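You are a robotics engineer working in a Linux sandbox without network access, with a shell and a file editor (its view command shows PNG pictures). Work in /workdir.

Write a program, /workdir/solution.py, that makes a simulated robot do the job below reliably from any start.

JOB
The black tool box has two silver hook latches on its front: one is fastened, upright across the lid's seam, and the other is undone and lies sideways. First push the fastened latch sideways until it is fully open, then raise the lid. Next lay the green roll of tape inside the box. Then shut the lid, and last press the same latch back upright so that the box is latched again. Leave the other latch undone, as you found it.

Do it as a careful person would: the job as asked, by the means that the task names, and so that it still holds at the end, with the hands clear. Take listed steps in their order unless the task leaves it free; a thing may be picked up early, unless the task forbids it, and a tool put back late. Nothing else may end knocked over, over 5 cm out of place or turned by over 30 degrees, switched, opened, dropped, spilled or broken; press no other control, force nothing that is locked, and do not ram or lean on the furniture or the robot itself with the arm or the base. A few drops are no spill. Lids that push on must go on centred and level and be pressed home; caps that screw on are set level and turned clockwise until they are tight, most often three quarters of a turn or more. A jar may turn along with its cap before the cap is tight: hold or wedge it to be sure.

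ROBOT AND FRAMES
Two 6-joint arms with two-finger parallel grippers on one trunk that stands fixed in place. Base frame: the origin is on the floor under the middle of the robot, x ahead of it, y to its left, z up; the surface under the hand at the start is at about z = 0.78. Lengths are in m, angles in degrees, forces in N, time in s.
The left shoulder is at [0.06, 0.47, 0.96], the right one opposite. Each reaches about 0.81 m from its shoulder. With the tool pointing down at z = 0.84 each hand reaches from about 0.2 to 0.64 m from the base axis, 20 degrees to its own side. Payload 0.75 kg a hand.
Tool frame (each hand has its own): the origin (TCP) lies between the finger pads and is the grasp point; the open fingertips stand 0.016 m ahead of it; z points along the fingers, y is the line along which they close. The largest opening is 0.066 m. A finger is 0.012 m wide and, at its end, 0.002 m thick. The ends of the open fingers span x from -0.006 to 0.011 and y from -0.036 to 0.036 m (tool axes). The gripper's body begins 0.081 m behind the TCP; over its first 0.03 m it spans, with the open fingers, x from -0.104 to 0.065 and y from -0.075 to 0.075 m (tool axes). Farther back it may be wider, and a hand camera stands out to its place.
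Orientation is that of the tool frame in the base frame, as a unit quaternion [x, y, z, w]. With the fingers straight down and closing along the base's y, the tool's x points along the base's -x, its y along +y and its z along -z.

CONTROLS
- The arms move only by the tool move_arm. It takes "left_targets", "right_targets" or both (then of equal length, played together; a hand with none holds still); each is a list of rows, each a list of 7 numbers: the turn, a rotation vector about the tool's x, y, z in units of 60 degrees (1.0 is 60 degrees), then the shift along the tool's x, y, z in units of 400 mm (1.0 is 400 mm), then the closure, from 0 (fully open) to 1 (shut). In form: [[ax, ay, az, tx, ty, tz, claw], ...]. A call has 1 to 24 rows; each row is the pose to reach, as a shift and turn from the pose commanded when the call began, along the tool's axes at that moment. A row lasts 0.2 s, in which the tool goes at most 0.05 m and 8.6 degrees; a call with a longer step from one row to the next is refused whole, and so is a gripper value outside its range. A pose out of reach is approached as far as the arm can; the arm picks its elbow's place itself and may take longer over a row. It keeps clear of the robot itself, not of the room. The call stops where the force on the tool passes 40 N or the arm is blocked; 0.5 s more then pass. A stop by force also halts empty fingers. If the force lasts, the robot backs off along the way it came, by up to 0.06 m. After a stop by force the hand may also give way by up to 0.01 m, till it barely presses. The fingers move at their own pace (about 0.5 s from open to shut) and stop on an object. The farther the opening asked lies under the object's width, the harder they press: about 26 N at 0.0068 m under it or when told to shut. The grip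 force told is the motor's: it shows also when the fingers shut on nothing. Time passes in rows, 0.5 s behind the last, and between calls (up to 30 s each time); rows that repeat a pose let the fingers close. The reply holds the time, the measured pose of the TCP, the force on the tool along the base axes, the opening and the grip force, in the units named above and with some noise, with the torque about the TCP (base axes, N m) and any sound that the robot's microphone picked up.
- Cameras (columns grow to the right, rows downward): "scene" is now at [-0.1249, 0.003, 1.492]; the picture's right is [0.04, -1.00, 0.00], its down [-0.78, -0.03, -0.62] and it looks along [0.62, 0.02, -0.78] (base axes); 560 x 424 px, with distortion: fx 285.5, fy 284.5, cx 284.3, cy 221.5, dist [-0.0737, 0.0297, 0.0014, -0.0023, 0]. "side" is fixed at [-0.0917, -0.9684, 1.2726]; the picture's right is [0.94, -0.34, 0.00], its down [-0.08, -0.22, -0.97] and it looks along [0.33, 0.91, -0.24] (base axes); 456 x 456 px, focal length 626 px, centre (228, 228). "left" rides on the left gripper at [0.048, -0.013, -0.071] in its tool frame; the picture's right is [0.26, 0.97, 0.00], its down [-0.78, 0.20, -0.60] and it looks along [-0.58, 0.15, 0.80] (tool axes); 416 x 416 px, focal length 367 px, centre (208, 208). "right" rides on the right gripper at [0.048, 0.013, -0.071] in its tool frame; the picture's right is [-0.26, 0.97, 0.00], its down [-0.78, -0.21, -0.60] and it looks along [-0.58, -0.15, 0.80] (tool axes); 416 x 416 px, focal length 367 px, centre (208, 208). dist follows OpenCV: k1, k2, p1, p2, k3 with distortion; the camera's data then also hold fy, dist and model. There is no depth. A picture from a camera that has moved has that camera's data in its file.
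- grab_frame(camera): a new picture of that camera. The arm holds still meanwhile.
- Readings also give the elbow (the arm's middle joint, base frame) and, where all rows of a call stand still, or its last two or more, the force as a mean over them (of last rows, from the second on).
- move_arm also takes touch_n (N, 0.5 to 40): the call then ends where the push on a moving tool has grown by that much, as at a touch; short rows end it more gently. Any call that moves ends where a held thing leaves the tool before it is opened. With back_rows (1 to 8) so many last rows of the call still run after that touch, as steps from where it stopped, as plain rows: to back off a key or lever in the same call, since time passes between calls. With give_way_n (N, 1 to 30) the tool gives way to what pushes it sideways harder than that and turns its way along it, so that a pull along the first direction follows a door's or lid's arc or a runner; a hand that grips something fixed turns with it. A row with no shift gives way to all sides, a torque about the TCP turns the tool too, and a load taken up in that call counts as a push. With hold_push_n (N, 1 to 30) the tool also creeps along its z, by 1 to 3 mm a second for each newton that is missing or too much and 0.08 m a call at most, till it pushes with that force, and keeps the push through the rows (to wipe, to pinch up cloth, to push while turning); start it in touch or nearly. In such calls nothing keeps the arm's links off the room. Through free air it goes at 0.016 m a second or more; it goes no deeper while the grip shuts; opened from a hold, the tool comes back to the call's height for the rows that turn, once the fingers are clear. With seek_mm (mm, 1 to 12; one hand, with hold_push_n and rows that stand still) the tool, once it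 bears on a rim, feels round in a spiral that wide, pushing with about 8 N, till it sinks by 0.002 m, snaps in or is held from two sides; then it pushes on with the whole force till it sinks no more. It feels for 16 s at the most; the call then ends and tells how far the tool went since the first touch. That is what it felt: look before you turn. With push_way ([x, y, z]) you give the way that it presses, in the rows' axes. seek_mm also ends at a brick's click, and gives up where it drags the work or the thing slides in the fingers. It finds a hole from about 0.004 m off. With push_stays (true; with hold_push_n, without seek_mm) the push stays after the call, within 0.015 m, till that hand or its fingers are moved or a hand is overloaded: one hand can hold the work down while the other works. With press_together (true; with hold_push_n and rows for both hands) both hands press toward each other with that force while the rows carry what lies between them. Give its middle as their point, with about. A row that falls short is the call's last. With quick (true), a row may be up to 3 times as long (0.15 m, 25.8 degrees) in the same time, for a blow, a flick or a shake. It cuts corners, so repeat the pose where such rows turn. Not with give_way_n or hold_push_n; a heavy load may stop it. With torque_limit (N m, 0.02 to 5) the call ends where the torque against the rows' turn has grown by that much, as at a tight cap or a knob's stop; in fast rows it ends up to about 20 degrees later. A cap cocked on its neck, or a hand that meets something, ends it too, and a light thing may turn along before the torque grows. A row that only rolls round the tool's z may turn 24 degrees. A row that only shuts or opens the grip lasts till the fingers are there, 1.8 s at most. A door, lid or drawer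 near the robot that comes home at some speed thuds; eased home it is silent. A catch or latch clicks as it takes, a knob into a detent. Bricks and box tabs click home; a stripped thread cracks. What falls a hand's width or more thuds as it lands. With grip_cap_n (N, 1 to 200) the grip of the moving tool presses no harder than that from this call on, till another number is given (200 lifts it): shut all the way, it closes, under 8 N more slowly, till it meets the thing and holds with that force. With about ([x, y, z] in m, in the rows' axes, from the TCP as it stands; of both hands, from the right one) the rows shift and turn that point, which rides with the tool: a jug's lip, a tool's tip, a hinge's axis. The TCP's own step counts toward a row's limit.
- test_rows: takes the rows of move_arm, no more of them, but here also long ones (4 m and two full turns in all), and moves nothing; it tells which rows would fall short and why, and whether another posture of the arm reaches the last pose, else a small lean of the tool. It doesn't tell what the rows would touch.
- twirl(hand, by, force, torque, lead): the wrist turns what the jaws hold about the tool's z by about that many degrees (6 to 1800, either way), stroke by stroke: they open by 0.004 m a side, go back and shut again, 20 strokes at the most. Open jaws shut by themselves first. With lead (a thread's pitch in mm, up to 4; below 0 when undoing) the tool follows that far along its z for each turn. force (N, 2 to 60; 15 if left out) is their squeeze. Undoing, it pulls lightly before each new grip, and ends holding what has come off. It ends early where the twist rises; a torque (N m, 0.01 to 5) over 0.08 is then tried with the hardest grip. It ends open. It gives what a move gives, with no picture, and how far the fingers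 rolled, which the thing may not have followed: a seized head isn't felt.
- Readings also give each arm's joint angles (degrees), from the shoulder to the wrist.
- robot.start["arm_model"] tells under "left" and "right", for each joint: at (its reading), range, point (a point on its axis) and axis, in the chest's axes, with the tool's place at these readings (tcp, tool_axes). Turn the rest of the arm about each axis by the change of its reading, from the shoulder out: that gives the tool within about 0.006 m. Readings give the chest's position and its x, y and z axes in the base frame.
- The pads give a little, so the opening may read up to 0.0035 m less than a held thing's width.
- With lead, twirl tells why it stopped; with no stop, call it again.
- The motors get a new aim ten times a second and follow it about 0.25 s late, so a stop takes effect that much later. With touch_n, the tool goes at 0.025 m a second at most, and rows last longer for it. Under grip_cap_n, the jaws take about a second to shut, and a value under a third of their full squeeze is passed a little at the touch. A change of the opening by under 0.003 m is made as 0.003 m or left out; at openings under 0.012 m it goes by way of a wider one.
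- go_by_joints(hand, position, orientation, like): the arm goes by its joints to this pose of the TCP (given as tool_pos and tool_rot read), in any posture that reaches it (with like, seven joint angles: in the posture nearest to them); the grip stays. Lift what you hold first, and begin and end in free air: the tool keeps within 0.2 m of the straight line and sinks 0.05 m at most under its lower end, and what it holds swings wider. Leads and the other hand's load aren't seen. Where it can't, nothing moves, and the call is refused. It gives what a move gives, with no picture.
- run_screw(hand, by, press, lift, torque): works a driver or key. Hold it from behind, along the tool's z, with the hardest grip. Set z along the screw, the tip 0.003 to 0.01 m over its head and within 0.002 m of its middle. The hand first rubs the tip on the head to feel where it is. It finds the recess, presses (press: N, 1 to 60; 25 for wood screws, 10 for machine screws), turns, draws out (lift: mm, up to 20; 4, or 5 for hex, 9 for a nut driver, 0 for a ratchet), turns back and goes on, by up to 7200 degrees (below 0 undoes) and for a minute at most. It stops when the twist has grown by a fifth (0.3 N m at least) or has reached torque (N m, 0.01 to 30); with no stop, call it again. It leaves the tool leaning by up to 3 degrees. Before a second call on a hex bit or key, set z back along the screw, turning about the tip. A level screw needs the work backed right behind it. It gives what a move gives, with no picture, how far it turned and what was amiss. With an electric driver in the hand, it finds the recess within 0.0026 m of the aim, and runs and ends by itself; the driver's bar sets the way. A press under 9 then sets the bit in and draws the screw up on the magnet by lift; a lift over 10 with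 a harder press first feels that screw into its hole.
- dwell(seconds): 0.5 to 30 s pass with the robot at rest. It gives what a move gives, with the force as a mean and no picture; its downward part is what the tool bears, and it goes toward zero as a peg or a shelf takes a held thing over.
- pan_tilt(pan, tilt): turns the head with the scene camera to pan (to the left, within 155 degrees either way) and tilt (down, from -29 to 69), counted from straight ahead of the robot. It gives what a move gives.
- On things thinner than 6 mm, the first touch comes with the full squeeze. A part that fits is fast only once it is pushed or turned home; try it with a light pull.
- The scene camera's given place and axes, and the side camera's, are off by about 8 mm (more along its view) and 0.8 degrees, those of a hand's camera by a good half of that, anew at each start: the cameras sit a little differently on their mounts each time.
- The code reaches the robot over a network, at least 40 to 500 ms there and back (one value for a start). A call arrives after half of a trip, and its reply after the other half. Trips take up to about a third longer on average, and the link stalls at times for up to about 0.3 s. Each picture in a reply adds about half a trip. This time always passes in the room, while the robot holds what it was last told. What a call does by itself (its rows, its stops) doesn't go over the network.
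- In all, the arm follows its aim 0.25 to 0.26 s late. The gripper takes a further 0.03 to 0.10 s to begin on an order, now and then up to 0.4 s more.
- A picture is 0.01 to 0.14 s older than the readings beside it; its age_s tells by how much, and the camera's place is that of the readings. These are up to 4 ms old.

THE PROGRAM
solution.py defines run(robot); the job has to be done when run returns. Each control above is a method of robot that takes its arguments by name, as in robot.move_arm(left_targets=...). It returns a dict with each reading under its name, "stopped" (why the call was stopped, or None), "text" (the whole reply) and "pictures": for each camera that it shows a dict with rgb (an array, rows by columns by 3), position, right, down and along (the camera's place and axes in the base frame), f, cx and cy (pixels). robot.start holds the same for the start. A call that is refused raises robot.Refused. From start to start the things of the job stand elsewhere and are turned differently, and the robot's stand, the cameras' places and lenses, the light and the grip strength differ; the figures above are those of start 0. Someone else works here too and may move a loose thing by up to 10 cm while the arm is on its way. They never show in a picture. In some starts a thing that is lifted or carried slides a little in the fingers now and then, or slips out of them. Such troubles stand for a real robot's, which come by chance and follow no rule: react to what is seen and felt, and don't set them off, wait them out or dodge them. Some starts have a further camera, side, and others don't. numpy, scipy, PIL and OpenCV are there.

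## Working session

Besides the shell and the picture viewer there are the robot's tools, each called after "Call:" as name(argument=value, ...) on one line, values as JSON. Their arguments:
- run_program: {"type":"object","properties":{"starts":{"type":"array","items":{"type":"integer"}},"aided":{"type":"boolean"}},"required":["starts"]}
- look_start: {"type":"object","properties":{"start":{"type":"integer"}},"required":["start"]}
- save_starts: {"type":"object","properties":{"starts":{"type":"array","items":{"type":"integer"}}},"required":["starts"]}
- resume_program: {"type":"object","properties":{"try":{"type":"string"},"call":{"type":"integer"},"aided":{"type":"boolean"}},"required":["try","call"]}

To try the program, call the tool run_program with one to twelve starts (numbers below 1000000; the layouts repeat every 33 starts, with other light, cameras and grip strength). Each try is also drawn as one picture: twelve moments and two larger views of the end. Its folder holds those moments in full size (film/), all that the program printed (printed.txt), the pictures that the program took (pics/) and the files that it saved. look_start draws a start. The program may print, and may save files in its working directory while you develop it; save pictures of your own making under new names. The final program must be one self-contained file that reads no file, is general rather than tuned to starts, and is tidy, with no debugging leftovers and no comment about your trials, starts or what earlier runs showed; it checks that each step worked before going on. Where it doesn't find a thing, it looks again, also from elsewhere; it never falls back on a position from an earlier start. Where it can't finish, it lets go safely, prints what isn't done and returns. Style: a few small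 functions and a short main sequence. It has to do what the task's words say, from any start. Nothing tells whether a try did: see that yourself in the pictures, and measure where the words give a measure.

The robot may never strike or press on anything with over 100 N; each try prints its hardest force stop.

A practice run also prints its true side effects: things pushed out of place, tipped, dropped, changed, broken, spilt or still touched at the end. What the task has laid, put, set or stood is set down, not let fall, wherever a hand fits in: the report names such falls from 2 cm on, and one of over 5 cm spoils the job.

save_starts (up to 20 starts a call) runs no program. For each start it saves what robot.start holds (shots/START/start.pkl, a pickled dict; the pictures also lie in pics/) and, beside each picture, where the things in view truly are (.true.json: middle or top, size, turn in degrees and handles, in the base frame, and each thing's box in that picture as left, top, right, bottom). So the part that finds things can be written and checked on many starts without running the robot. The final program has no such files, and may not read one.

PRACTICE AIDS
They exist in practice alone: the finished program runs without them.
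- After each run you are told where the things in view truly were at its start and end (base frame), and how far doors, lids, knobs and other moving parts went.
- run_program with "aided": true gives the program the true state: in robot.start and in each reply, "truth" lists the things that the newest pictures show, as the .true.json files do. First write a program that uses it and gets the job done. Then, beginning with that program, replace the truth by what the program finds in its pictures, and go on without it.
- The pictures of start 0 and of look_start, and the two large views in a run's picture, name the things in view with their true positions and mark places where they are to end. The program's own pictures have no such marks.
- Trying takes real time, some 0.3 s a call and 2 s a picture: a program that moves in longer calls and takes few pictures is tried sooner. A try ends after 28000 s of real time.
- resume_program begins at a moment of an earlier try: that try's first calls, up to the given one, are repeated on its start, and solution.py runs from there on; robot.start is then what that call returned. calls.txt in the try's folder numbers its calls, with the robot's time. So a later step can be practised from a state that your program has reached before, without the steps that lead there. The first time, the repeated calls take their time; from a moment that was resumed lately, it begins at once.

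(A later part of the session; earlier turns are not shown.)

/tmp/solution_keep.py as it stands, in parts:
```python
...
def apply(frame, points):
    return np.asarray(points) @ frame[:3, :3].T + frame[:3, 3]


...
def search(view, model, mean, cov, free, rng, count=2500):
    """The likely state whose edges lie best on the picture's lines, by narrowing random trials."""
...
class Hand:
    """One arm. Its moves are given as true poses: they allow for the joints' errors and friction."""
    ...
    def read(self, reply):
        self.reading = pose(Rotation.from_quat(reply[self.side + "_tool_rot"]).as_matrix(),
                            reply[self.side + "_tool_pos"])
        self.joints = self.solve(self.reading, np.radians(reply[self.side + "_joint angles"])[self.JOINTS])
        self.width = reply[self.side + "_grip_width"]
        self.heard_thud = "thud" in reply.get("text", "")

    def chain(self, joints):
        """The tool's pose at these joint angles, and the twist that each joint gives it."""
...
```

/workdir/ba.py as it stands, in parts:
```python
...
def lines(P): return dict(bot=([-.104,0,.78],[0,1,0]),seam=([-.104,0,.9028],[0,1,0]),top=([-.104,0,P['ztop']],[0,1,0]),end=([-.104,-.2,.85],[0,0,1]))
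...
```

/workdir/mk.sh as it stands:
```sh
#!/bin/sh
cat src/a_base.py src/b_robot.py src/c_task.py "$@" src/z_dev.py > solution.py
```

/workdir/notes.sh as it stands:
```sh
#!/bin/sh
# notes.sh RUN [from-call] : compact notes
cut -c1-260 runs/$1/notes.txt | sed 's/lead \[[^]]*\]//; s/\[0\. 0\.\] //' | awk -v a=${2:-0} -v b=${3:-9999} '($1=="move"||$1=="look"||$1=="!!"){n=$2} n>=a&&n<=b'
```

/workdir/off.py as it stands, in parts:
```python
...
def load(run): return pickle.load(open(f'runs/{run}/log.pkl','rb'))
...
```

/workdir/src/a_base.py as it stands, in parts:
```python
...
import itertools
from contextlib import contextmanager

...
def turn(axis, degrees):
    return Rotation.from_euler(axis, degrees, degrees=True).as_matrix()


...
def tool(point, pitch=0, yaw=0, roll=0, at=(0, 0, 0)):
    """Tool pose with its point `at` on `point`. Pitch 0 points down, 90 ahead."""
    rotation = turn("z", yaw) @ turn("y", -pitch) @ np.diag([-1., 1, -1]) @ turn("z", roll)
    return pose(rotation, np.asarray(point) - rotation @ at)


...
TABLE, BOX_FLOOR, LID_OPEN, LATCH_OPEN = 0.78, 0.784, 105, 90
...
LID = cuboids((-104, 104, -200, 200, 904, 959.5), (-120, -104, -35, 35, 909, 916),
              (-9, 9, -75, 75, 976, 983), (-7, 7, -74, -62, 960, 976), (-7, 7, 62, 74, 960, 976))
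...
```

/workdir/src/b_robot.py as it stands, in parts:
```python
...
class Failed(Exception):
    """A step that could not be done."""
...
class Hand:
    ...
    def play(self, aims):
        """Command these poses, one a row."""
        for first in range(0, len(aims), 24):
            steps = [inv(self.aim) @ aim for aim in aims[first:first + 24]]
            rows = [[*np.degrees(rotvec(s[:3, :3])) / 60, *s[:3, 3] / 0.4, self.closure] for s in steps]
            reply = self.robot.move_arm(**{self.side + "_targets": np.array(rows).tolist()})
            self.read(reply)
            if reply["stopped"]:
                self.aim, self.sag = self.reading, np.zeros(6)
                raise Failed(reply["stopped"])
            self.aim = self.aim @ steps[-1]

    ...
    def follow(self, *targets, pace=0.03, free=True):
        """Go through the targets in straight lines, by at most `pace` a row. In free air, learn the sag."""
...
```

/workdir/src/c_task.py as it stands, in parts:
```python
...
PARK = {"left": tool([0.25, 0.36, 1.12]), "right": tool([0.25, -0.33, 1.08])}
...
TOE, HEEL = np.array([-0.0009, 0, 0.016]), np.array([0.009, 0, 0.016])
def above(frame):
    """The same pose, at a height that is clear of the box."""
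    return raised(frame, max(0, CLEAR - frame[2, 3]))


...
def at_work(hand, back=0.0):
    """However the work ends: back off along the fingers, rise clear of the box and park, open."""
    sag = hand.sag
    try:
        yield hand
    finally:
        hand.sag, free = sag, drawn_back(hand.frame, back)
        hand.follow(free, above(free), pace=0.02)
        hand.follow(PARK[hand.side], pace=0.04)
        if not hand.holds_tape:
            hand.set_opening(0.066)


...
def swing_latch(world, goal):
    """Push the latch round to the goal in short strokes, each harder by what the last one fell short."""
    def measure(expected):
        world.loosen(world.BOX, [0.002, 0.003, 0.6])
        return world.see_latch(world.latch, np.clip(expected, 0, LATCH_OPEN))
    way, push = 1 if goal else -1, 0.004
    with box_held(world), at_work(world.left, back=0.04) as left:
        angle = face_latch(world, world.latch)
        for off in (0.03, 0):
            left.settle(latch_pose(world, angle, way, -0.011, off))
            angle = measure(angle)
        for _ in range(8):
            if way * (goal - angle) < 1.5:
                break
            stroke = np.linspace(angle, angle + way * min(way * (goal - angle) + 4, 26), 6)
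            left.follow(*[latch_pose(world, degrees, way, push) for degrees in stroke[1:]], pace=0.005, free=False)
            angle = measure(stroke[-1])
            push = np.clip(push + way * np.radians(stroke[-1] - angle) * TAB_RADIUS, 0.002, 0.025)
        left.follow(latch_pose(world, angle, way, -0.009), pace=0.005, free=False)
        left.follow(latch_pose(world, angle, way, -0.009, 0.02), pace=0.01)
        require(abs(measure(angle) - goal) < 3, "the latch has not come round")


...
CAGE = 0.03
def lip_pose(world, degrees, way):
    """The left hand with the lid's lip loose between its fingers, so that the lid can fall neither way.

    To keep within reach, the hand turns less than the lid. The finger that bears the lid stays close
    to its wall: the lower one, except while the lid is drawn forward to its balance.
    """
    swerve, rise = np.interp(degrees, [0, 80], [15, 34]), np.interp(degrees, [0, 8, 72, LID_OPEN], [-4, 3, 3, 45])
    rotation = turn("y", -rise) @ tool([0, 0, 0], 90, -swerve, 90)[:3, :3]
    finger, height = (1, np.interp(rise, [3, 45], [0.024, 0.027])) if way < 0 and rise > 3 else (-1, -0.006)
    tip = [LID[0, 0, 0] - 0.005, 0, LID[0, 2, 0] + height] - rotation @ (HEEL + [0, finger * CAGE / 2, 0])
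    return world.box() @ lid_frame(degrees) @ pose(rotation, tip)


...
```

Call:
resume_program(try="017_start6", call=46)

```text
start 6: the program ran to its end; ended at 140 s after 463 calls; force stops 0; side effects: none; picture: runs/019_start6/film.png
truly, at the start (base frame, m): right tool box hook middle [0.279, -0.018, 0.905], turned to 0.0 degrees (shut 0.0, open 90.0); tool box lid middle [0.388, 0.1, 0.947], turned to -0.0 degrees (shut 0.0, open 105.0); insulating tape middle [0.306, -0.148, 0.789], turned -83.0 degrees; left tool box hook middle [0.279, 0.188, 0.875], turned to 90.0 degrees (shut 0.0, open 90.0); tool box middle [0.39, 0.1, 0.841], turned -90.0 degrees; spare heating element middle [0.578, 0.059, 0.793], turned 60.0 degrees
truly, at the end (base frame, m): right tool box hook middle [0.279, -0.036, 0.875], turned to 90.0 degrees (shut 0.0, open 90.0); tool box lid middle [0.388, 0.1, 0.947], turned to -0.0 degrees (shut 0.0, open 105.0); insulating tape middle [0.306, -0.148, 0.789], turned -83.0 degrees; left tool box hook middle [0.279, 0.188, 0.875], turned to 90.0 degrees (shut 0.0, open 90.0); tool box middle [0.39, 0.1, 0.841], turned -90.0 degrees; spare heating element middle [0.578, 0.059, 0.793], turned 60.0 degrees; steel parts dish middle [0.57, 0.23, 0.801], turned -90.0 degrees; stick of solder middle [0.59, 0.12, 0.782], turned -84.0 degrees; new pointed soldering bit middle [0.586, 0.0, 0.783], turned -90.0 degrees; soldering iron rest middle [0.569, -0.08, 0.8], turned -90.0 degrees
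truly, parts that move: right tool box hook turns from 0 (shut) to 90 (open) degrees: 0 at the start, 0 to 90 on the way, 90 at the end; tool box lid turns from 0 (shut) to 105 (open) degrees: -0 at the start, -0 to -0 on the way, -0 at the end; left tool box hook turns from 0 (shut) to 90 (open) degrees: 90 at the start, 90 to 90 on the way, 90 at the end
now [[ 0.15876407  0.07698185  0.98431081  0.2202    ]
 [ 0.98707102  0.00985675 -0.15998016  0.1366    ]
 [-0.02201767  0.99698377 -0.07442166  0.9045    ]
 [ 0.          0.          0.          1.        ]] [ 2.00000000e-04  1.00000000e-04 -1.00000000e-04 -2.40263110e-03
  7.74080381e-03  1.01570444e-01]
x 0.15 claw 0 [(0, 0.9087), (4, 0.9033), (8, 0.8978), (12, 0.8923), (16, 0.8861)]
x 0.15 claw 0.55 [(0, 0.9087), (4, 0.9033), (8, 0.8978), (12, 0.8923), (16, 0.8861)]
x 0.2 claw 0 [(0, 0.9087), (4, 0.9033), (8, 0.8978), (12, 0.8923), (16, 0.8861)]
x 0.2 claw 0.55 [(0, 0.9087), (4, 0.9033), (8, 0.8978), (12, 0.8923), (16, 0.8861)]
x 0.25 claw 0 [(0, 0.9087), (4, 0.9033), (8, 0.8978), (12, 0.8916), (16, 0.8861)]
x 0.25 claw 0.55 [(0, 0.9087), (4, 0.9033), (8, 0.8978), (12, 0.8916), (16, 0.8861)]
x 0.3 claw 0 [(0, 0.8705), (4, 0.8603), (8, 0.8517), (12, 0.8423), (16, 0.8408)]
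x 0.3 claw 0.55 [(0, 0.8705), (4, 0.8603), (8, 0.8517), (12, 0.8423), (16, 0.8408)]
y 0.06 swerve 5 [(4, 0.9033), (10, 0.8939)]
y 0.06 swerve 15 [(4, 0.9041), (10, 0.8955)]
y 0.06 swerve 25 [(4, 0.9041), (10, 0.8962)]
y 0.1 swerve 5 [(4, 0.9025), (10, 0.8939)]
y 0.1 swerve 15 [(4, 0.9033), (10, 0.8947)]
y 0.1 swerve 25 [(4, 0.9041), (10, 0.8962)]
y 0.22 swerve 5 [(4, 0.9048), (10, 0.8955)]
y 0.22 swerve 15 [(4, 0.9048), (10, 0.8962)]
y 0.22 swerve 25 [(4, 0.9056), (10, 0.8978)]
roll 70 [(4, 0.9033), (10, 0.8947)]
roll 80 [(4, 0.9033), (10, 0.8955)]
roll 100 [(4, 0.9048), (10, 0.8962)]
roll 110 [(4, 0.9056), (10, 0.897)]
```

```bash
cd /workdir && cut -c1-330 runs/019_start6/printed.txt | head -70
```

```text
now [[ 0.15876407  0.07698185  0.98431081  0.2202    ]
 [ 0.98707102  0.00985675 -0.15998016  0.1366    ]
 [-0.02201767  0.99698377 -0.07442166  0.9045    ]
 [ 0.          0.          0.          1.        ]] [ 2.00000000e-04  1.00000000e-04 -1.00000000e-04 -2.40263110e-03
  7.74080381e-03  1.01570444e-01]
x 0.15 claw 0 [(0, 0.9087), (4, 0.9033), (8, 0.8978), (12, 0.8923), (16, 0.8861)]
x 0.15 claw 0.55 [(0, 0.9087), (4, 0.9033), (8, 0.8978), (12, 0.8923), (16, 0.8861)]
x 0.2 claw 0 [(0, 0.9087), (4, 0.9033), (8, 0.8978), (12, 0.8923), (16, 0.8861)]
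x 0.2 claw 0.55 [(0, 0.9087), (4, 0.9033), (8, 0.8978), (12, 0.8923), (16, 0.8861)]
x 0.25 claw 0 [(0, 0.9087), (4, 0.9033), (8, 0.8978), (12, 0.8916), (16, 0.8861)]
x 0.25 claw 0.55 [(0, 0.9087), (4, 0.9033), (8, 0.8978), (12, 0.8916), (16, 0.8861)]
x 0.3 claw 0 [(0, 0.8705), (4, 0.8603), (8, 0.8517), (12, 0.8423), (16, 0.8408)]
x 0.3 claw 0.55 [(0, 0.8705), (4, 0.8603), (8, 0.8517), (12, 0.8423), (16, 0.8408)]
y 0.06 swerve 5 [(4, 0.9033), (10, 0.8939)]
y 0.06 swerve 15 [(4, 0.9041), (10, 0.8955)]
y 0.06 swerve 25 [(4, 0.9041), (10, 0.8962)]
y 0.1 swerve 5 [(4, 0.9025), (10, 0.8939)]
y 0.1 swerve 15 [(4, 0.9033), (10, 0.8947)]
y 0.1 swerve 25 [(4, 0.9041), (10, 0.8962)]
y 0.22 swerve 5 [(4, 0.9048), (10, 0.8955)]
y 0.22 swerve 15 [(4, 0.9048), (10, 0.8962)]
y 0.22 swerve 25 [(4, 0.9056), (10, 0.8978)]
roll 70 [(4, 0.9033), (10, 0.8947)]
roll 80 [(4, 0.9033), (10, 0.8955)]
roll 100 [(4, 0.9048), (10, 0.8962)]
roll 110 [(4, 0.9056), (10, 0.897)]
```

```bash
cd /workdir && cp /tmp/solution_keep.py solution.py && cat > deck.py <<'EOF'
import pickle, glob, sys, numpy as np
src = open('src/a_base.py').read() + open('src/b_robot.py').read()
exec(src)
class R: pass
for d in sorted(sum([glob.glob('runs/%s_*' % a) for a in sys.argv[1:]], [])):
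    try: L = pickle.load(open(d + '/log.pkl', 'rb'))
    except Exception: continue
    r = R(); r.start = L['start']; h = Hand(r, 'left')
    out = []
    for m in L['moves']:
        if m['side'] != 'left': continue
        aim = h.chain(m['q'] + m['lead'])[0]; rd = h.chain(m['q'])[0]
        c = apply(aim, [0, 0, -0.08])
        if c[2] < 0.935: out.append('%d:(%.0f,%.0f|%.0f)' % (m['n'], c[0] * 1000, c[2] * 1000, apply(rd, [0, 0, -0.08])[2] * 1000))
    print(d[5:], ' '.join(out))
EOF
python3 deck.py 016 017
```

```text
016_start10 28:(239,932|945) 41:(172,915|917) 42:(169,923|917) 44:(201,914|918) 47:(229,911|916) 128:(232,911|915) 145:(203,895|896) 146:(201,895|897) 148:(236,894|896)
016_start13 41:(132,921|922) 43:(160,917|920) 46:(185,916|919) 131:(183,917|920) 148:(146,900|902) 149:(144,907|900) 150:(143,909|902) 152:(178,900|902) 153:(178,899|901)
016_start17 29:(173,934|944) 42:(76,914|917) 43:(71,916|918) 45:(104,923|918) 48:(131,921|917) 126:(131,915|919) 143:(128,896|898) 144:(123,907|897) 145:(127,912|899) 147:(158,908|895) 148:(159,911|898)
016_start19 44:(104,918|921) 46:(131,914|917) 49:(156,913|917) 137:(155,921|924) 154:(114,899|902) 155:(107,915|902) 157:(142,899|901)
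016_start21 29:(148,929|944) 43:(80,916|919) 44:(74,923|918) 46:(105,914|917) 49:(131,914|917) 129:(133,910|913) 146:(111,900|902) 147:(103,910|899) 148:(106,917|904) 149:(107,900|902) 151:(138,899|902)
016_start22 29:(172,932|941) 42:(88,918|920) 44:(115,923|919) 47:(141,916|919) 48:(138,914|917) 123:(147,917|920) 140:(133,896|896) 141:(128,904|896) 143:(163,905|894) 144:(161,908|897) 145:(159,897|897) 146:(160,894|897) 154:(165,931|933)
016_start25 31:(230,932|945) 44:(111,918|921) 46:(144,914|918) 49:(171,924|918) 130:(172,915|919) 147:(182,896|898) 148:(175,908|897) 149:(178,910|896) 150:(180,915|898) 152:(211,911|894) 153:(207,914|901) 154:(207,900|901) 155:(210,892|897)
016_start29 31:(150,933|944) 44:(98,922|924) 45:(94,919|920) 47:(123,918|919) 50:(149,916|920) 125:(151,920|925) 142:(126,900|902) 143:(118,900|902) 145:(153,908|897) 146:(150,915|900)
016_start3 40:(74,918|919) 41:(69,925|921) 43:(100,914|915) 46:(124,914|915) 47:(125,916|917) 72:(80,920|920) 73:(78,928|925) 75:(100,916|919) 78:(126,914|917) 140:(125,913|915) 157:(87,904|903) 158:(80,915|902) 159:(83,915|904) 160:(82,906|905) 162:(111,904|905) 163:(112,900|902)
016_start32 43:(60,919|923) 45:(90,923|918) 48:(119,924|918) 128:(115,921|923) 145:(114,901|902) 146:(109,902|902) 148:(142,911|897) 149:(142,919|902)
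016_start5 31:(138,933|945) 44:(54,916|918) 46:(85,927|921) 49:(112,916|920) 50:(109,916|920) 130:(117,918|921) 147:(106,894|896) 148:(99,907|896) 149:(98,912|900) 150:(102,905|895) 152:(133,910|894) 153:(133,914|899)
016_start8 41:(85,922|926) 43:(117,918|923) 46:(144,916|919) 47:(144,926|921) 122:(144,918|919) 139:(135,899|900) 140:(128,909|900) 141:(128,911|902) 143:(160,908|899) 144:(162,909|900)
017_start1 44:(137,914|916) 45:(131,912|916) 47:(161,909|913) 50:(188,908|913) 129:(191,914|918) 146:(168,892|895) 147:(162,891|895) 148:(165,902|895) 150:(196,904|894)
017_start10 32:(241,933|945) 45:(169,919|921) 47:(203,914|917) 50:(230,911|914) 137:(232,912|914) 154:(203,893|895) 155:(203,894|897) 157:(236,892|895)
017_start15 46:(97,918|921) 48:(121,926|920) 51:(149,917|920) 52:(147,916|918) 53:(146,926|918) 54:(148,926|919) 131:(155,919|922) 148:(139,900|903) 149:(132,899|902) 151:(164,910|897) 152:(165,917|900)
017_start19 30:(143,933|946) 43:(103,919|923) 44:(99,914|919) 46:(131,915|919) 49:(156,914|918) 126:(153,922|926) 143:(115,899|902) 144:(107,898|902) 146:(142,896|900) 147:(138,892|899) 148:(142,907|898) 149:(142,912|899)
017_start2 48:(137,917|919) 49:(133,923|920) 51:(163,915|917) 54:(190,914|917) 132:(195,919|925) 149:(168,904|906) 150:(165,911|901) 151:(164,916|904) 152:(164,912|902) 154:(199,900|902) 155:(199,895|899) 156:(197,900|899) 157:(196,902|902)
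017_start26 32:(253,933|943) 46:(185,918|920) 48:(215,912|915) 51:(241,911|914) 130:(242,917|920) 147:(215,897|897) 148:(214,913|898) 150:(249,897|898) 151:(249,897|898)
017_start28 32:(220,928|941) 45:(119,915|919) 47:(147,914|917) 50:(176,910|915) 126:(182,912|917) 143:(180,894|896) 144:(173,904|891) 145:(177,913|897) 146:(172,907|891) 148:(210,912|896)
017_start3 45:(73,920|923) 46:(71,917|921) 48:(99,915|919) 51:(125,912|916) 122:(128,916|919) 139:(88,903|902) 140:(79,901|902) 141:(84,910|901) 143:(113,901|902) 144:(110,899|901)
017_start4 31:(203,935|948) 44:(137,917|920) 45:(132,917|919) 47:(160,915|919) 50:(187,914|918) 133:(194,919|923) 150:(169,897|900) 151:(162,908|899) 152:(166,910|898) 153:(163,912|900) 155:(198,902|903) 156:(194,896|902) 157:(197,897|900)
017_start6 31:(212,932|942) 44:(142,908|913) 45:(136,905|911) 47:(168,903|910) 48:(199,903|910) 49:(213,913|910) 52:(241,902|911) 53:(238,901|909) 125:(247,903|912)
017_start7 45:(136,921|922) 47:(158,917|919) 50:(185,917|920) 51:(187,916|919) 52:(184,912|917) 53:(184,924|919) 129:(189,924|927) 146:(171,900|900) 147:(163,916|901) 149:(200,901|903) 150:(195,896|900)
017_start9 30:(197,934|944) 43:(136,915|916) 45:(158,910|912) 48:(185,909|911) 128:(183,914|917) 145:(162,892|894) 146:(158,906|895) 147:(157,907|896) 148:(159,909|897) 150:(191,896|899) 151:(186,889|894) 152:(188,894|897) 153:(190,889|895)
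```

```bash
cd /workdir && cat > lidstat.py <<'EOF'
import glob, sys, re
for d in sorted(sum([glob.glob('runs/%s_*' % a) for a in sys.argv[1:]], [])):
    try: lines = open(d + '/notes.txt').read().split('\n')
    except Exception: continue
    phase, out = None, {}
    for i, l in enumerate(lines):
        if l.startswith('CHECKPOINT'): phase = l.split()[1]
        if 'heels' in l:
            v = [float(x) for x in re.findall(r'-?\d+\.\d*', l)]
            m = re.search(r' l (-?[\d.]+) b \[([\d.]+), ([\d.]+)\] (-?[\d.]+)', lines[i - 1])
            if m and v[5] - v[2] < 45 and v[3] - v[0] < 30: out.setdefault(phase, []).append((float(m[1]), v[0], v[2], v[3], v[5], float(m[2]), 'REJ' in lines[i - 1]))
    for p, rows in out.items():
        if p == '3': print('%-12s up  ' % d[5:], ' '.join('%3.0f:%3.0f/%3.0f%s' % (r[0], r[1], r[2], '*' if r[6] else ' ') for r in rows), 'dx %.0f' % (1000 * (rows[-1][5] - rows[0][5])))
    for p, rows in out.items():
        if p == '5': print('%-12s down' % d[5:], ' '.join('%3.0f:%3.0f/%3.0f%s' % (r[0], *((r[3], r[4]) if k < 3 else (r[1], r[2])), '*' if r[6] else ' ') for k, r in enumerate(rows)), 'dx %.0f' % (1000 * (rows[-1][5] - rows[0][5])))
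EOF
python3 lidstat.py 016 017 | sort -k2,2 -s
```

```text
016_start3   down  95:  2/ 19   83: 10/ 15   70: 12/ 12   51:  7/  4   38:  2/  4   24:  4/  3   11:  6/  3   -0:  6/ -7  dx 1
016_start5   down  93:  6/ 20   80: 10/ 15   68: 12/ 12   49:  8/  4   36:  5/  4   23:  7/  4   10:  6/  4   -0:  6/ -4  dx 0
016_start8   down  94:  5/ 18   81: 10/ 14   68: 10/ 12   50:  7/  4   36:  4/  4   23:  4/  4   10:  5/  4   -0:  6/ -4  dx 1
017_start1   down  93:  3/ 20   80:  7/ 13   68: 13/ 12   49:  5/  5   36:  7/  5   23:  8/  5   10:  8/  4   -0:  3/ -2  dx 0
017_start2   down  94:  1/ 19   81: 11/ 13   68:  9/ 13   50:  7/  5   36:  6/  5   22:  6/  4    9:  8/  4   -0:  6/ -1  dx 1
017_start3   down  94:  1/ 20   82: 12/ 14   69: 12/ 13   50:  8/  4   36:  4/  4   22:  4/  4   10:  6/  3   -0:  6/ -4  dx 3
017_start4   down  93:  4/ 20   80:  9/ 14   68: 10/ 13   50:  8/  5   36:  6/  5   22:  5/  5    9:  7/  4   -0:  6/ -4  dx 1
017_start6   down  93: -0/ 20   81: 15/ 13   68: 20/ 11   57: 15/-20   41: 13/-19   24:  5/-17    6: -3/-19*  -0:  5/ -8  dx 17
017_start7   down  94:  8/ 15   81: 10/ 14   68: 11/ 12   50:  5/  6   36:  7/  5   22:  4/  5   10:  6/  5   -0:  3/  1  dx 0
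017_start9   down  92:  4/ 18   80:  8/ 15   68: 12/ 13   49:  3/  6   35:  6/  6   22:  4/  5    9:  4/  5   -0:  4/ -4  dx 0
016_start3   up    10:  9/  3   25:  9/  3   39:  6/  4   52:  5/  3   65: -0/ 51*  84:  4/-17  105:  2/ 29* 105:  0/ 45* dx 0
016_start5   up     9:  8/  4   24:  6/  5   36:  4/  4   48:  5/  5   61:  2/  4   80:  4/-14  105:  1/ 34* 105:  0/ -8  dx 0
016_start8   up    10:  7/  4   24:  7/  4   37:  6/  4   50:  4/  4   63:  1/  4   81:  6/-16  105:  2/ 32* 105:  4/ -8  dx 0
017_start1   up     8:  8/  4   23:  7/  4   38:  6/  5   50:  3/  6   62:  3/  5   80:  6/-16  105:  4/ -7* 105:  4/ -6  dx 0
017_start2   up     9:  9/  4   23:  9/  4   37:  7/  4   50:  5/  3   64:  6/  4   82:  1/-16  105:  5/ -7* 105:  9/ -1  dx 0
017_start3   up    10:  7/  3   24:  8/  4   37:  6/  4   51:  6/  3   64:  1/  5   83:  7/-15  105:  4/ -8* 105: 10/ -2  dx 0
017_start4   up     9:  7/  4   24:  7/  5   37:  6/  5   48:  5/  4   61:  5/  4   80:  5/ -3* 105:  4/ -8* 105:  4/-11  dx -1
017_start6   up    10:  8/  5   25:  9/  6   38:  9/  6   52:  5/  6   62:  3/  5   80: -0/-12   92:  0/-12  105: -0/-10  dx 0
017_start7   up     9:  7/  5   24:  8/  5   37:  5/  5   49:  8/  6   61:  6/  5   80:  4/-16  105: 10/-33  105: -4/ -5  dx -1
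017_start9   up     9:  8/  5   23:  6/  4   36:  7/  5   48:  4/  5   62:  6/  5   80:  5/-15  105:  4/ -9* 105:  5/ -7  dx 0
016_start10  down  93:  2/ 18   82: 14/ 12   68: 12/ 12   49:  8/  4   36:  6/  4   23:  7/  4   10:  6/  4   -0:  7/ -4  dx 1
016_start13  down  92: -1/ 20   81: 11/ 14   68: 10/ 14   50:  7/  5   36:  5/  6   20:  5/  5    9:  4/  6   -0:  4/  0  dx 0
016_start17  down  93:  6/ 16   80: 10/ 14   68: 12/ 12   49:  8/  5   35:  1/  5   22:  6/  5   10:  7/  6   -0:  5/ -2  dx 0
016_start19  down  94:  8/ 16   82:  6/-34*  69: 11/ 13   51:  6/  5   36:  7/  6   22:  8/  3   10:  5/  3   -0:  6/ -2  dx 0
016_start21  down  94:  1/ 18   81: 12/ 13   68: 11/ 12   50:  7/  5   35:  6/  5   21:  6/  5    8:  5/  5   -0:  4/-14  dx 0
016_start22  down  94:  4/ 17   81: 10/ 13   68: 12/ 12   50:  7/  5   36:  4/  5   22:  8/  4    9:  7/  4   -0:  5/ -4  dx 2
016_start25  down  95: 10/ 17   83:  7/ 15   69: 12/ 12   51:  4/  5   37:  9/  4   24:  6/  4   10:  6/  4   -0:  7/ -4  dx 0
016_start29  down  94:  1/ 19   81:  8/ 14   69: 12/ 12   50:  6/  5   36:  6/  5   22:  6/  5    9:  7/  5   -0:  6/ -2  dx 2
016_start32  down  93:  4/ 21   81:  9/ 15   68: 11/ 12   50:  8/  4   36:  4/  4   23: -1/-48*  10:  5/  4   -0:  6/ -0  dx 0
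017_start10  down  94:  2/ 19   82: 11/ 14   68: 11/ 12   51:  8/  5   37:  5/  6   22:  8/  4    9:  9/  4   -0:  5/ -5  dx 1
017_start15  down  93:  4/ 19   81:  9/ 14   68: 11/ 12   49:  8/  5   36:  6/  4   24:  6/  4   11:  7/  4   -0:  6/ -4  dx 0
017_start19  down  94: -0/ 19   82:  9/ 14   68: 11/ 13   50:  3/  5   36:  7/  5   23:  7/  5   10:  7/  5   -0:  1/  1  dx 0
017_start26  down  94:  1/ 18   81:  8/ 14   68: 14/ 12   50:  7/  5   36:  8/  4   23:  6/  5   10:  9/  5   -0:  5/ -3  dx 0
017_start28  down  94:  6/ 18   81:  8/ 24*  69: 14/ 12   50:  9/  4   36:  6/  4   22:  6/  4   10:  7/  4   -0:  6/ -4  dx 0
016_start10  up     9:  7/  4   25:  7/  5   38:  7/  5   50:  4/  5   62:  4/  5   80:  4/-17   94:  4/-18  105:  3/ -7  dx -1
016_start13  up     9:  7/  5   24:  8/  6   37:  5/  6   49:  5/  6   62:  6/  5   79:  4/-14  105:  1/ 40* 105:  8/-12  dx -1
016_start17  up    10:  6/  6   24:  6/  6   36:  8/  5   49:  3/  5   61:  4/  5   80:  5/-15  105:  2/ 34* 105:  4/-12  dx -1
016_start19  up     8:  5/  3   22:  8/  4   36:  6/  4   50:  6/  3   64:  2/  5   82:  6/-17  105:  1/ 31* 105:  7/ -3  dx -1
016_start21  up     9:  8/  4   24:  7/  5   37:  6/  4   49:  4/  4   62:  4/  4   81:  6/-16  105:  2/ 33* 105:  5/ -9  dx -1
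016_start22  up    10:  7/  4   23:  4/  4   36:  3/  4   48:  4/  4   62:  4/  4   80:  4/-15  105:  0/ 36* 105:  6/-12  dx -1
016_start25  up    10:  7/  4   24:  6/  4   37:  6/  4   51:  4/  5   63:  4/  5   81:  6/-17  105:  1/ 37* 105:  5/ -4  dx 0
016_start29  up     9:  6/  5   22:  6/  5   35:  6/  4   49:  3/  4   62:  4/  5   80:  4/-17  105:  1/ 36* 105:  8/ -3  dx 0
016_start32  up    10:  5/  4   24:  7/  4   37:  6/  4   50:  7/  4   62:  0/  5   81:  9/-17  105:  2/ 33* 105:  4/ -8  dx 0
017_start10  up    10:  9/  4   24:  5/  4   38:  6/  5   52:  5/  5   63:  2/  5   81:  5/-16  105:  4/ -7* 105:  4/ -2  dx 0
017_start15  up     9:  9/  4   23:  6/  4   37:  9/  4   51:  6/  5   62:  4/  5   80:  8/-17  105:  5/ -6* 105:  3/ -9  dx 0
017_start19  up     9:  6/  3   23:  4/  5   36:  3/  5   48:  5/  5   61:  3/  5   80:  6/-16  105:  5/ -6* 105:  5/-10  dx -1
017_start26  up     9:  5/  4   23:  6/  4   36:  4/  4   49:  3/  4   62: -0/  5   81:  3/-16  105:  5/ -4* 105:  6/ -8  dx 0
017_start28  up     9:  6/  4   24:  7/  4   38:  6/  4   51:  5/  4   63:  2/  4   81:  6/-15  105:  5/ -6* 105:  4/ -8  dx 0
```

```bash
cd /workdir && grep -l "out of reach" runs/01[0-7]_*/printed.txt; grep -h '!!' runs/01[67]_*/printed.txt | cut -c1-200; for r in runs/017_*; do echo -n "${r#runs/017_} "; grep -E "^     latch|CHECKPOINT [36]" $r/notes.txt | awk '$1=="latch"{printf "%s(%s) ", $2, $3} $1=="CHECKPOINT"&&$2==3{printf "\n      | "}'; echo; done
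```

```text
runs/015_start18/printed.txt
runs/017_start6/printed.txt
   !! 47 move_arm ["left hand out of reach, approached as far as the arm can: row 1 (row 1: the arm would meet the robot's body; short by 0.016 m and 1.0 degrees)"]
   !! 48 move_arm ["left hand out of reach, approached as far as the arm can: row 2 (row 2: the arm would meet the robot's body; short by 0.012 m and 1.0 degrees)"]
   !! 127 move_arm ["left hand out of reach, approached as far as the arm can: row 1 (row 1: the arm would meet the robot's body; short by 0.033 m and 2.0 degrees)"]
   !! 171 move_arm ["left hand out of reach, approached as far as the arm can: row 2 (row 2: the arm would meet the robot's body; short by 0.021 m and 4.0 degrees)"]
start1 0.1(0.0) 0.1(0.0) 0.4(0.0) 0.8(0.0) 26.0(26.4) 51.2(51.2) 76.5(74.4) 91.7(90.0) 91.6(90.0) 
      | 89.9(90.0) 90.2(90.0) 90.3(90.0) 70.8(71.4) 40.8(40.8) 10.1(9.8) 0.5(-0.0) 0.4(0.0) 
start10 0.0(0.0) 0.1(0.0) -0.1(0.0) 0.1(0.0) 20.4(20.3) 51.2(51.5) 78.3(77.9) 89.8(89.4) 90.7(90.0) 
      | 89.7(90.0) 90.2(90.0) 90.5(90.0) 81.2(81.4) 66.2(66.0) 24.2(23.9) 0.2(-0.0) 0.1(0.0) 
start15 0.7(0.0) 1.3(0.0) -0.5(0.0) -0.3(0.0) 26.7(27.3) 55.3(53.7) 79.2(78.7) 90.3(90.0) 90.3(90.0) 
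      | 93.0(90.0) 90.4(90.0) 89.9(90.0) 65.8(66.0) 36.3(36.4) 6.7(6.9) 0.3(-0.0) 0.0(0.0) 
start19 0.5(0.0) 0.9(0.0) 0.1(0.0) -0.0(0.0) 22.9(23.0) 53.2(53.0) 77.6(77.2) 89.9(90.0) 90.0(90.0) 
      | 90.4(90.0) 90.0(90.0) 90.3(90.0) 80.8(81.6) 64.2(65.2) 20.1(19.9) -0.2(-0.0) 0.4(0.0) 
start2 0.6(0.0) 0.9(0.0) -0.1(0.0) -0.2(0.0) 22.9(22.8) 50.8(50.8) 78.2(76.7) 89.0(88.1) 89.9(88.5) 
      | 89.7(88.5) 89.1(88.5) 88.6(88.5) 76.6(76.7) 50.6(50.6) 10.8(10.4) -0.0(-0.0) 0.1(0.0) 
start26 0.1(0.0) 0.2(0.0) -0.2(0.0) 0.1(0.0) 29.6(28.3) 57.3(56.5) 81.5(81.4) 89.9(90.0) 90.4(90.0) 
      | 90.8(90.0) 90.7(90.0) 90.6(90.0) 67.3(67.2) 38.9(39.0) 8.9(8.6) 0.5(-0.0) 0.3(0.0) 
start28 0.7(0.0) 0.5(0.0) 0.3(0.0) 0.2(0.0) 21.1(20.9) 47.6(48.0) 71.3(72.0) 90.0(90.0) 90.9(90.0) 
      | 91.0(90.0) 90.6(90.0) 90.2(90.0) 75.7(75.9) 48.2(48.1) 10.4(10.3) 0.4(-0.0) 0.4(0.0) 
start3 0.4(0.0) -0.0(0.0) 0.8(0.0) 0.3(0.0) 28.5(30.4) 54.5(55.5) 81.2(80.5) 90.0(90.0) 90.3(90.0) 
      | 90.0(90.0) 90.4(90.0) 90.6(90.0) 71.6(71.2) 38.5(38.1) 6.7(6.3) 0.4(-0.0) 0.7(0.0) 
start4 0.5(0.0) 0.6(0.0) 0.3(0.0) 0.5(0.0) 26.1(26.1) 54.3(54.0) 78.3(77.8) 90.4(90.0) 90.5(90.0) 
      | 90.0(90.0) 90.3(90.0) 90.3(90.0) 77.8(78.3) 52.0(52.4) 14.3(14.2) 0.2(-0.0) 0.2(0.0) 
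start6 0.1(0.0) -0.1(0.0) 0.8(0.0) 0.6(0.0) 24.0(23.8) 49.1(50.1) 76.6(74.6) 90.8(88.7) 92.1(90.0) 
      | 91.6(90.0) 90.5(90.0) 89.9(89.9) 82.6(83.1) 83.5(82.7) 83.2(82.7) 83.2(82.7) 83.2(82.8) 82.9(82.8) 82.7(82.8) 83.1(82.8) 88.5(90.0) 
start7 0.3(0.0) 0.9(0.0) 0.4(0.0) 0.6(0.0) 28.8(28.3) 53.3(53.8) 81.0(80.3) 92.2(90.0) 91.0(90.0) 
      | 90.3(90.0) 90.6(90.0) 89.9(90.0) 67.3(67.4) 35.4(35.6) 6.0(6.2) 0.4(-0.0) 0.1(0.0) 
start9 -0.1(0.0) 0.1(0.0) 0.3(0.0) -0.1(0.0) 27.1(27.4) 57.2(55.3) 78.9(78.0) 90.6(90.0) 92.0(90.0) 
      | 91.3(90.0) 90.5(90.0) 90.4(90.0) 73.9(73.9) 40.8(41.2) 9.3(9.7) -0.2(-0.0) 0.7(0.0) 
```

```bash
cd /workdir && cat runs/015_start18/printed.txt | cut -c1-250; python3 deck.py 015 | grep start18; ./notes.sh 015_start18 36 56 | cut -c1-200
```

```text
   !! 47 move_arm ["left hand out of reach, approached as far as the arm can: row 2 (row 2: the arm would meet the robot's body; short by 0.005 m and 0.0 degrees)"]
   !! 87 move_arm ['stopped in row 5 (right hand): the held thing left the tool; the commanded pose is now the measured one']
stow_tape, try 1: the right arm was stopped (stopped in row 5 (right hand): the held thing left the tool; the commanded pose is now the measured one)
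stow_tape, try 2: the tape has been moved
   !! 152 move_arm ['heard: thud']
Done: the tape is in the box, and the box is shut and latched.
calls 191 time 312.4 low matches [(61, 0.66), (99, np.float32(0.2)), (134, 0.69)]
015_start18 31:(181,933|947) 44:(116,913|917) 45:(109,909|915) 47:(141,904|912) 48:(146,907|911) 51:(174,905|910) 166:(152,895|897) 167:(144,910|898) 168:(148,912|898) 169:(144,918|899) 171:(179,915|898) 172:(174,915|900) 173:(179,899|901) 174:(175,897|901)
move 36 at_work left err [ -6.2   0.6 -12.1] F [ 2.4 17.7 -2.9] w 65.9  T h 89.2 l -0.0 b [0.374, 0.062] -90.0 t [0.41, -0.29, 0.789] 0
move 37 at_work left err [ 6.1 -2.  15.2] F [  0.   -1.8 -11.2] w 65.9  T h 89.2 l -0.0 b [0.374, 0.062] -90.0 t [0.41, -0.29, 0.789] 0
move 38 at_work right err [-2.4  1.9 -7.9] F [ 0.2  0.9 -8.4] w 0.0  T h 89.2 l -0.0 b [0.373, 0.061] -90.0 t [0.41, -0.29, 0.789] 0
move 39 at_work right err [-0.9 -2.2  3. ] F [9.4 9.1 5. ] w 0.0  T h 89.2 l -0.0 b [0.373, 0.061] -90.0 t [0.41, -0.29, 0.789] 0
CHECKPOINT 3 40
  look 42 survey scene match 0.92  shift  [-1.3] [379.6  63.3   0.5] 0.5s T h 89.2 l -0.0 b [0.373, 0.061] -90.0 t [0.41, -0.29, 0.789] 0
move 43 swing_lid left err [-9.5 -3.7 -1.6] F [-0.3 -2.1  5.9] w 65.9  T h 89.2 l -0.0 b [0.373, 0.061] -90.0 t [0.41, -0.29, 0.789] 0
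move 44 swing_lid left err [ 5.3 -1.2  0.9] F [ 3.3 13.1  6.4] w 65.9  T h 89.2 l -0.0 b [0.373, 0.061] -90.0 t [0.41, -0.29, 0.789] 0
move 45 swing_lid left err [-0.9  0.2 -0.5] F [ 0.3 -4.3  4.1] w 65.9  T h 89.2 l -0.0 b [0.373, 0.061] -90.0 t [0.41, -0.29, 0.789] 0
  look 46 swing_lid left match 0.78  shift [-3.  -3.5  3.2] [-0.3] [378.5  62.4   0.3] 0.5s T h 89.2 l -0.0 b [0.373, 0.061] -90.0 t [0.41, -0.29, 0.789] 0
     heels (off wall, y, t) [array([ 62.7,  10.5, -21.1]), array([58.8, 11.4, 44.7])]
   !! 47 move_arm ["left hand out of reach, approached as far as the arm can: row 2 (row 2: the arm would meet the robot's body; short by 0.005 m and 0.0 degrees)"]
move 47 swing_lid left err [-5.9  0.3 -0.7] F [-1.2 -1.5  4.4] w 65.9  T h 89.2 l -0.0 b [0.373, 0.061] -90.0 t [0.41, -0.29, 0.789] 0
move 48 swing_lid left err [-0.1  0.8 -1. ] F [-0.7 10.4  4.7] w 65.9  T h 89.2 l -0.0 b [0.373, 0.061] -90.0 t [0.41, -0.29, 0.789] 0
  look 49 swing_lid left match 0.83  shift [-0.6  1.4 -0.1] [-0.3] [378.8  61.9   0.3] 0.5s T h 89.2 l -0.0 b [0.373, 0.061] -90.0 t [0.41, -0.29, 0.789] 0
     heels (off wall, y, t) [array([ 33.9,   9.7, -26.9]), array([29.1,  9.4, 38.9])]
move 51 swing_lid left err [-0.2  1.2  0.2] F [-1.3 13.2  7.5] w 30.1  T h 89.2 l -0.0 b [0.373, 0.061] -90.0 t [0.41, -0.29, 0.789] 0
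move 52 swing_lid left err [-4.1 -0.2 -4.8] F [ -1.  -13.1 -11.1] w 30.6  T h 89.2 l 7.9 b [0.373, 0.061] -90.0 t [0.41, -0.29, 0.789] 0
  look 53 swing_lid left match 0.86  shift [-1.5  1.8 -0.5] [7.7] [379.7  61.8  -0. ] 0.6s T h 89.2 l 7.9 b [0.373, 0.061] -90.0 t [0.41, -0.29, 0.789] 0
     heels (off wall, y, t) [array([9.9, 1.7, 3.5]), array([ 5.5,  1.6, 33.8])]
move 54 swing_lid left err [-0.5 -0.4  3.3] F [ -2.4  -0.5 -12. ] w 30.4  T h 89.2 l 23.6 b [0.374, 0.061] -90.0 t [0.41, -0.29, 0.789] 0
  look 55 swing_lid left match 0.91  shift [0.4 0.7 1. ] [23.8] [380.2  61.2  -0.1] 0.5s T h 89.2 l 23.6 b [0.374, 0.061] -90.0 t [0.41, -0.29, 0.789] 0
     heels (off wall, y, t) [array([6.7, 0.3, 3.2]), array([ 5.2,  0.3, 33.6])]
move 56 swing_lid left err [1.8 1.4 3.9] F [-4.2 -1.2 -9.5] w 30.2  T h 89.2 l 37.1 b [0.374, 0.061] -90.0 t [0.41, -0.29, 0.789] 0
```

```bash
cd /workdir && python3 - <<'EOF'
import re
def sub(path, a, b):
    s = open(path).read(); assert s.count(a) == 1, (path, a, s.count(a)); open(path, 'w').write(s.replace(a, b))
sub('src/a_base.py', 'from contextlib import contextmanager', 'from contextlib import contextmanager, suppress')
sub('src/b_robot.py', '''            if reply["stopped"]:
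                self.aim, self.sag = self.reading, np.zeros(6)
                raise Failed(reply["stopped"])
''', '''            if reply["stopped"] or "out of reach" in reply["text"]:
                self.aim, self.sag = self.reading, np.zeros(6)
                raise Failed(reply["stopped"] or f"the {self.side} hand cannot reach that far")
''')
sub('src/c_task.py', '''        hand.follow(free, above(free), pace=0.02)
        hand.follow(PARK[hand.side], pace=0.04)
''', '''        for target, pace in ((free, 0.02), (above(free), 0.02), (PARK[hand.side], 0.04)):
            with suppress(Failed):
                hand.follow(target, pace=pace)
''')
sub('src/c_task.py', '''    To keep within reach, the hand turns less than the lid. The finger that bears the lid stays close
    to its wall: the lower one, except while the lid is drawn forward to its balance.
    """
    swerve, rise = np.interp(degrees, [0, 80], [15, 34]), np.interp(degrees, [0, 8, 72, LID_OPEN], [-4, 3, 3, 45])
    rotation = turn("y", -rise) @ tool([0, 0, 0], 90, -swerve, 90)[:3, :3]
    finger, height = (1, np.interp(rise, [3, 45], [0.024, 0.027])) if way < 0 and rise > 3 else (-1, -0.006)
    tip = [LID[0, 0, 0] - 0.005, 0, LID[0, 2, 0] + height] - rotation @ (HEEL + [0, finger * CAGE / 2, 0])
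''', '''    To keep clear of the deck and within reach, the hand turns less than the lid. The finger that bears
    the lid stays close to its wall: the lower one, except while the lid is drawn forward to its balance.
    """
    swerve, rise = np.interp(degrees, [0, 80], [15, 34]), np.interp(degrees, [0, 13, 72, LID_OPEN], [-9, 3, 3, 45])
    rotation = turn("y", -rise) @ tool([0, 0, 0], 90, -swerve, 90)[:3, :3]
    finger, height, off = -1, np.interp(degrees, [0, 13], [-0.0045, -0.006]), np.interp(degrees, [0, 13], [0.006, 0.005])
    if way < 0:
        off -= np.interp(degrees, [52, 66, 79, 92], [0, 0.005, 0.005, 0])
        if rise > 3:
            finger, height = 1, np.interp(rise, [3, 45], [0.024, 0.027])
    tip = [LID[0, 0, 0] - off, 0, LID[0, 2, 0] + height] - rotation @ (HEEL + [0, finger * CAGE / 2, 0])
''')
sub('src/c_task.py', 'if way * (goal - angle) < 1.5:', 'if way * (goal - angle) < 1:')
EOF
./mk.sh && python3 -c "import ast;ast.parse(open('solution.py').read())"
```

```text
(no output)
```

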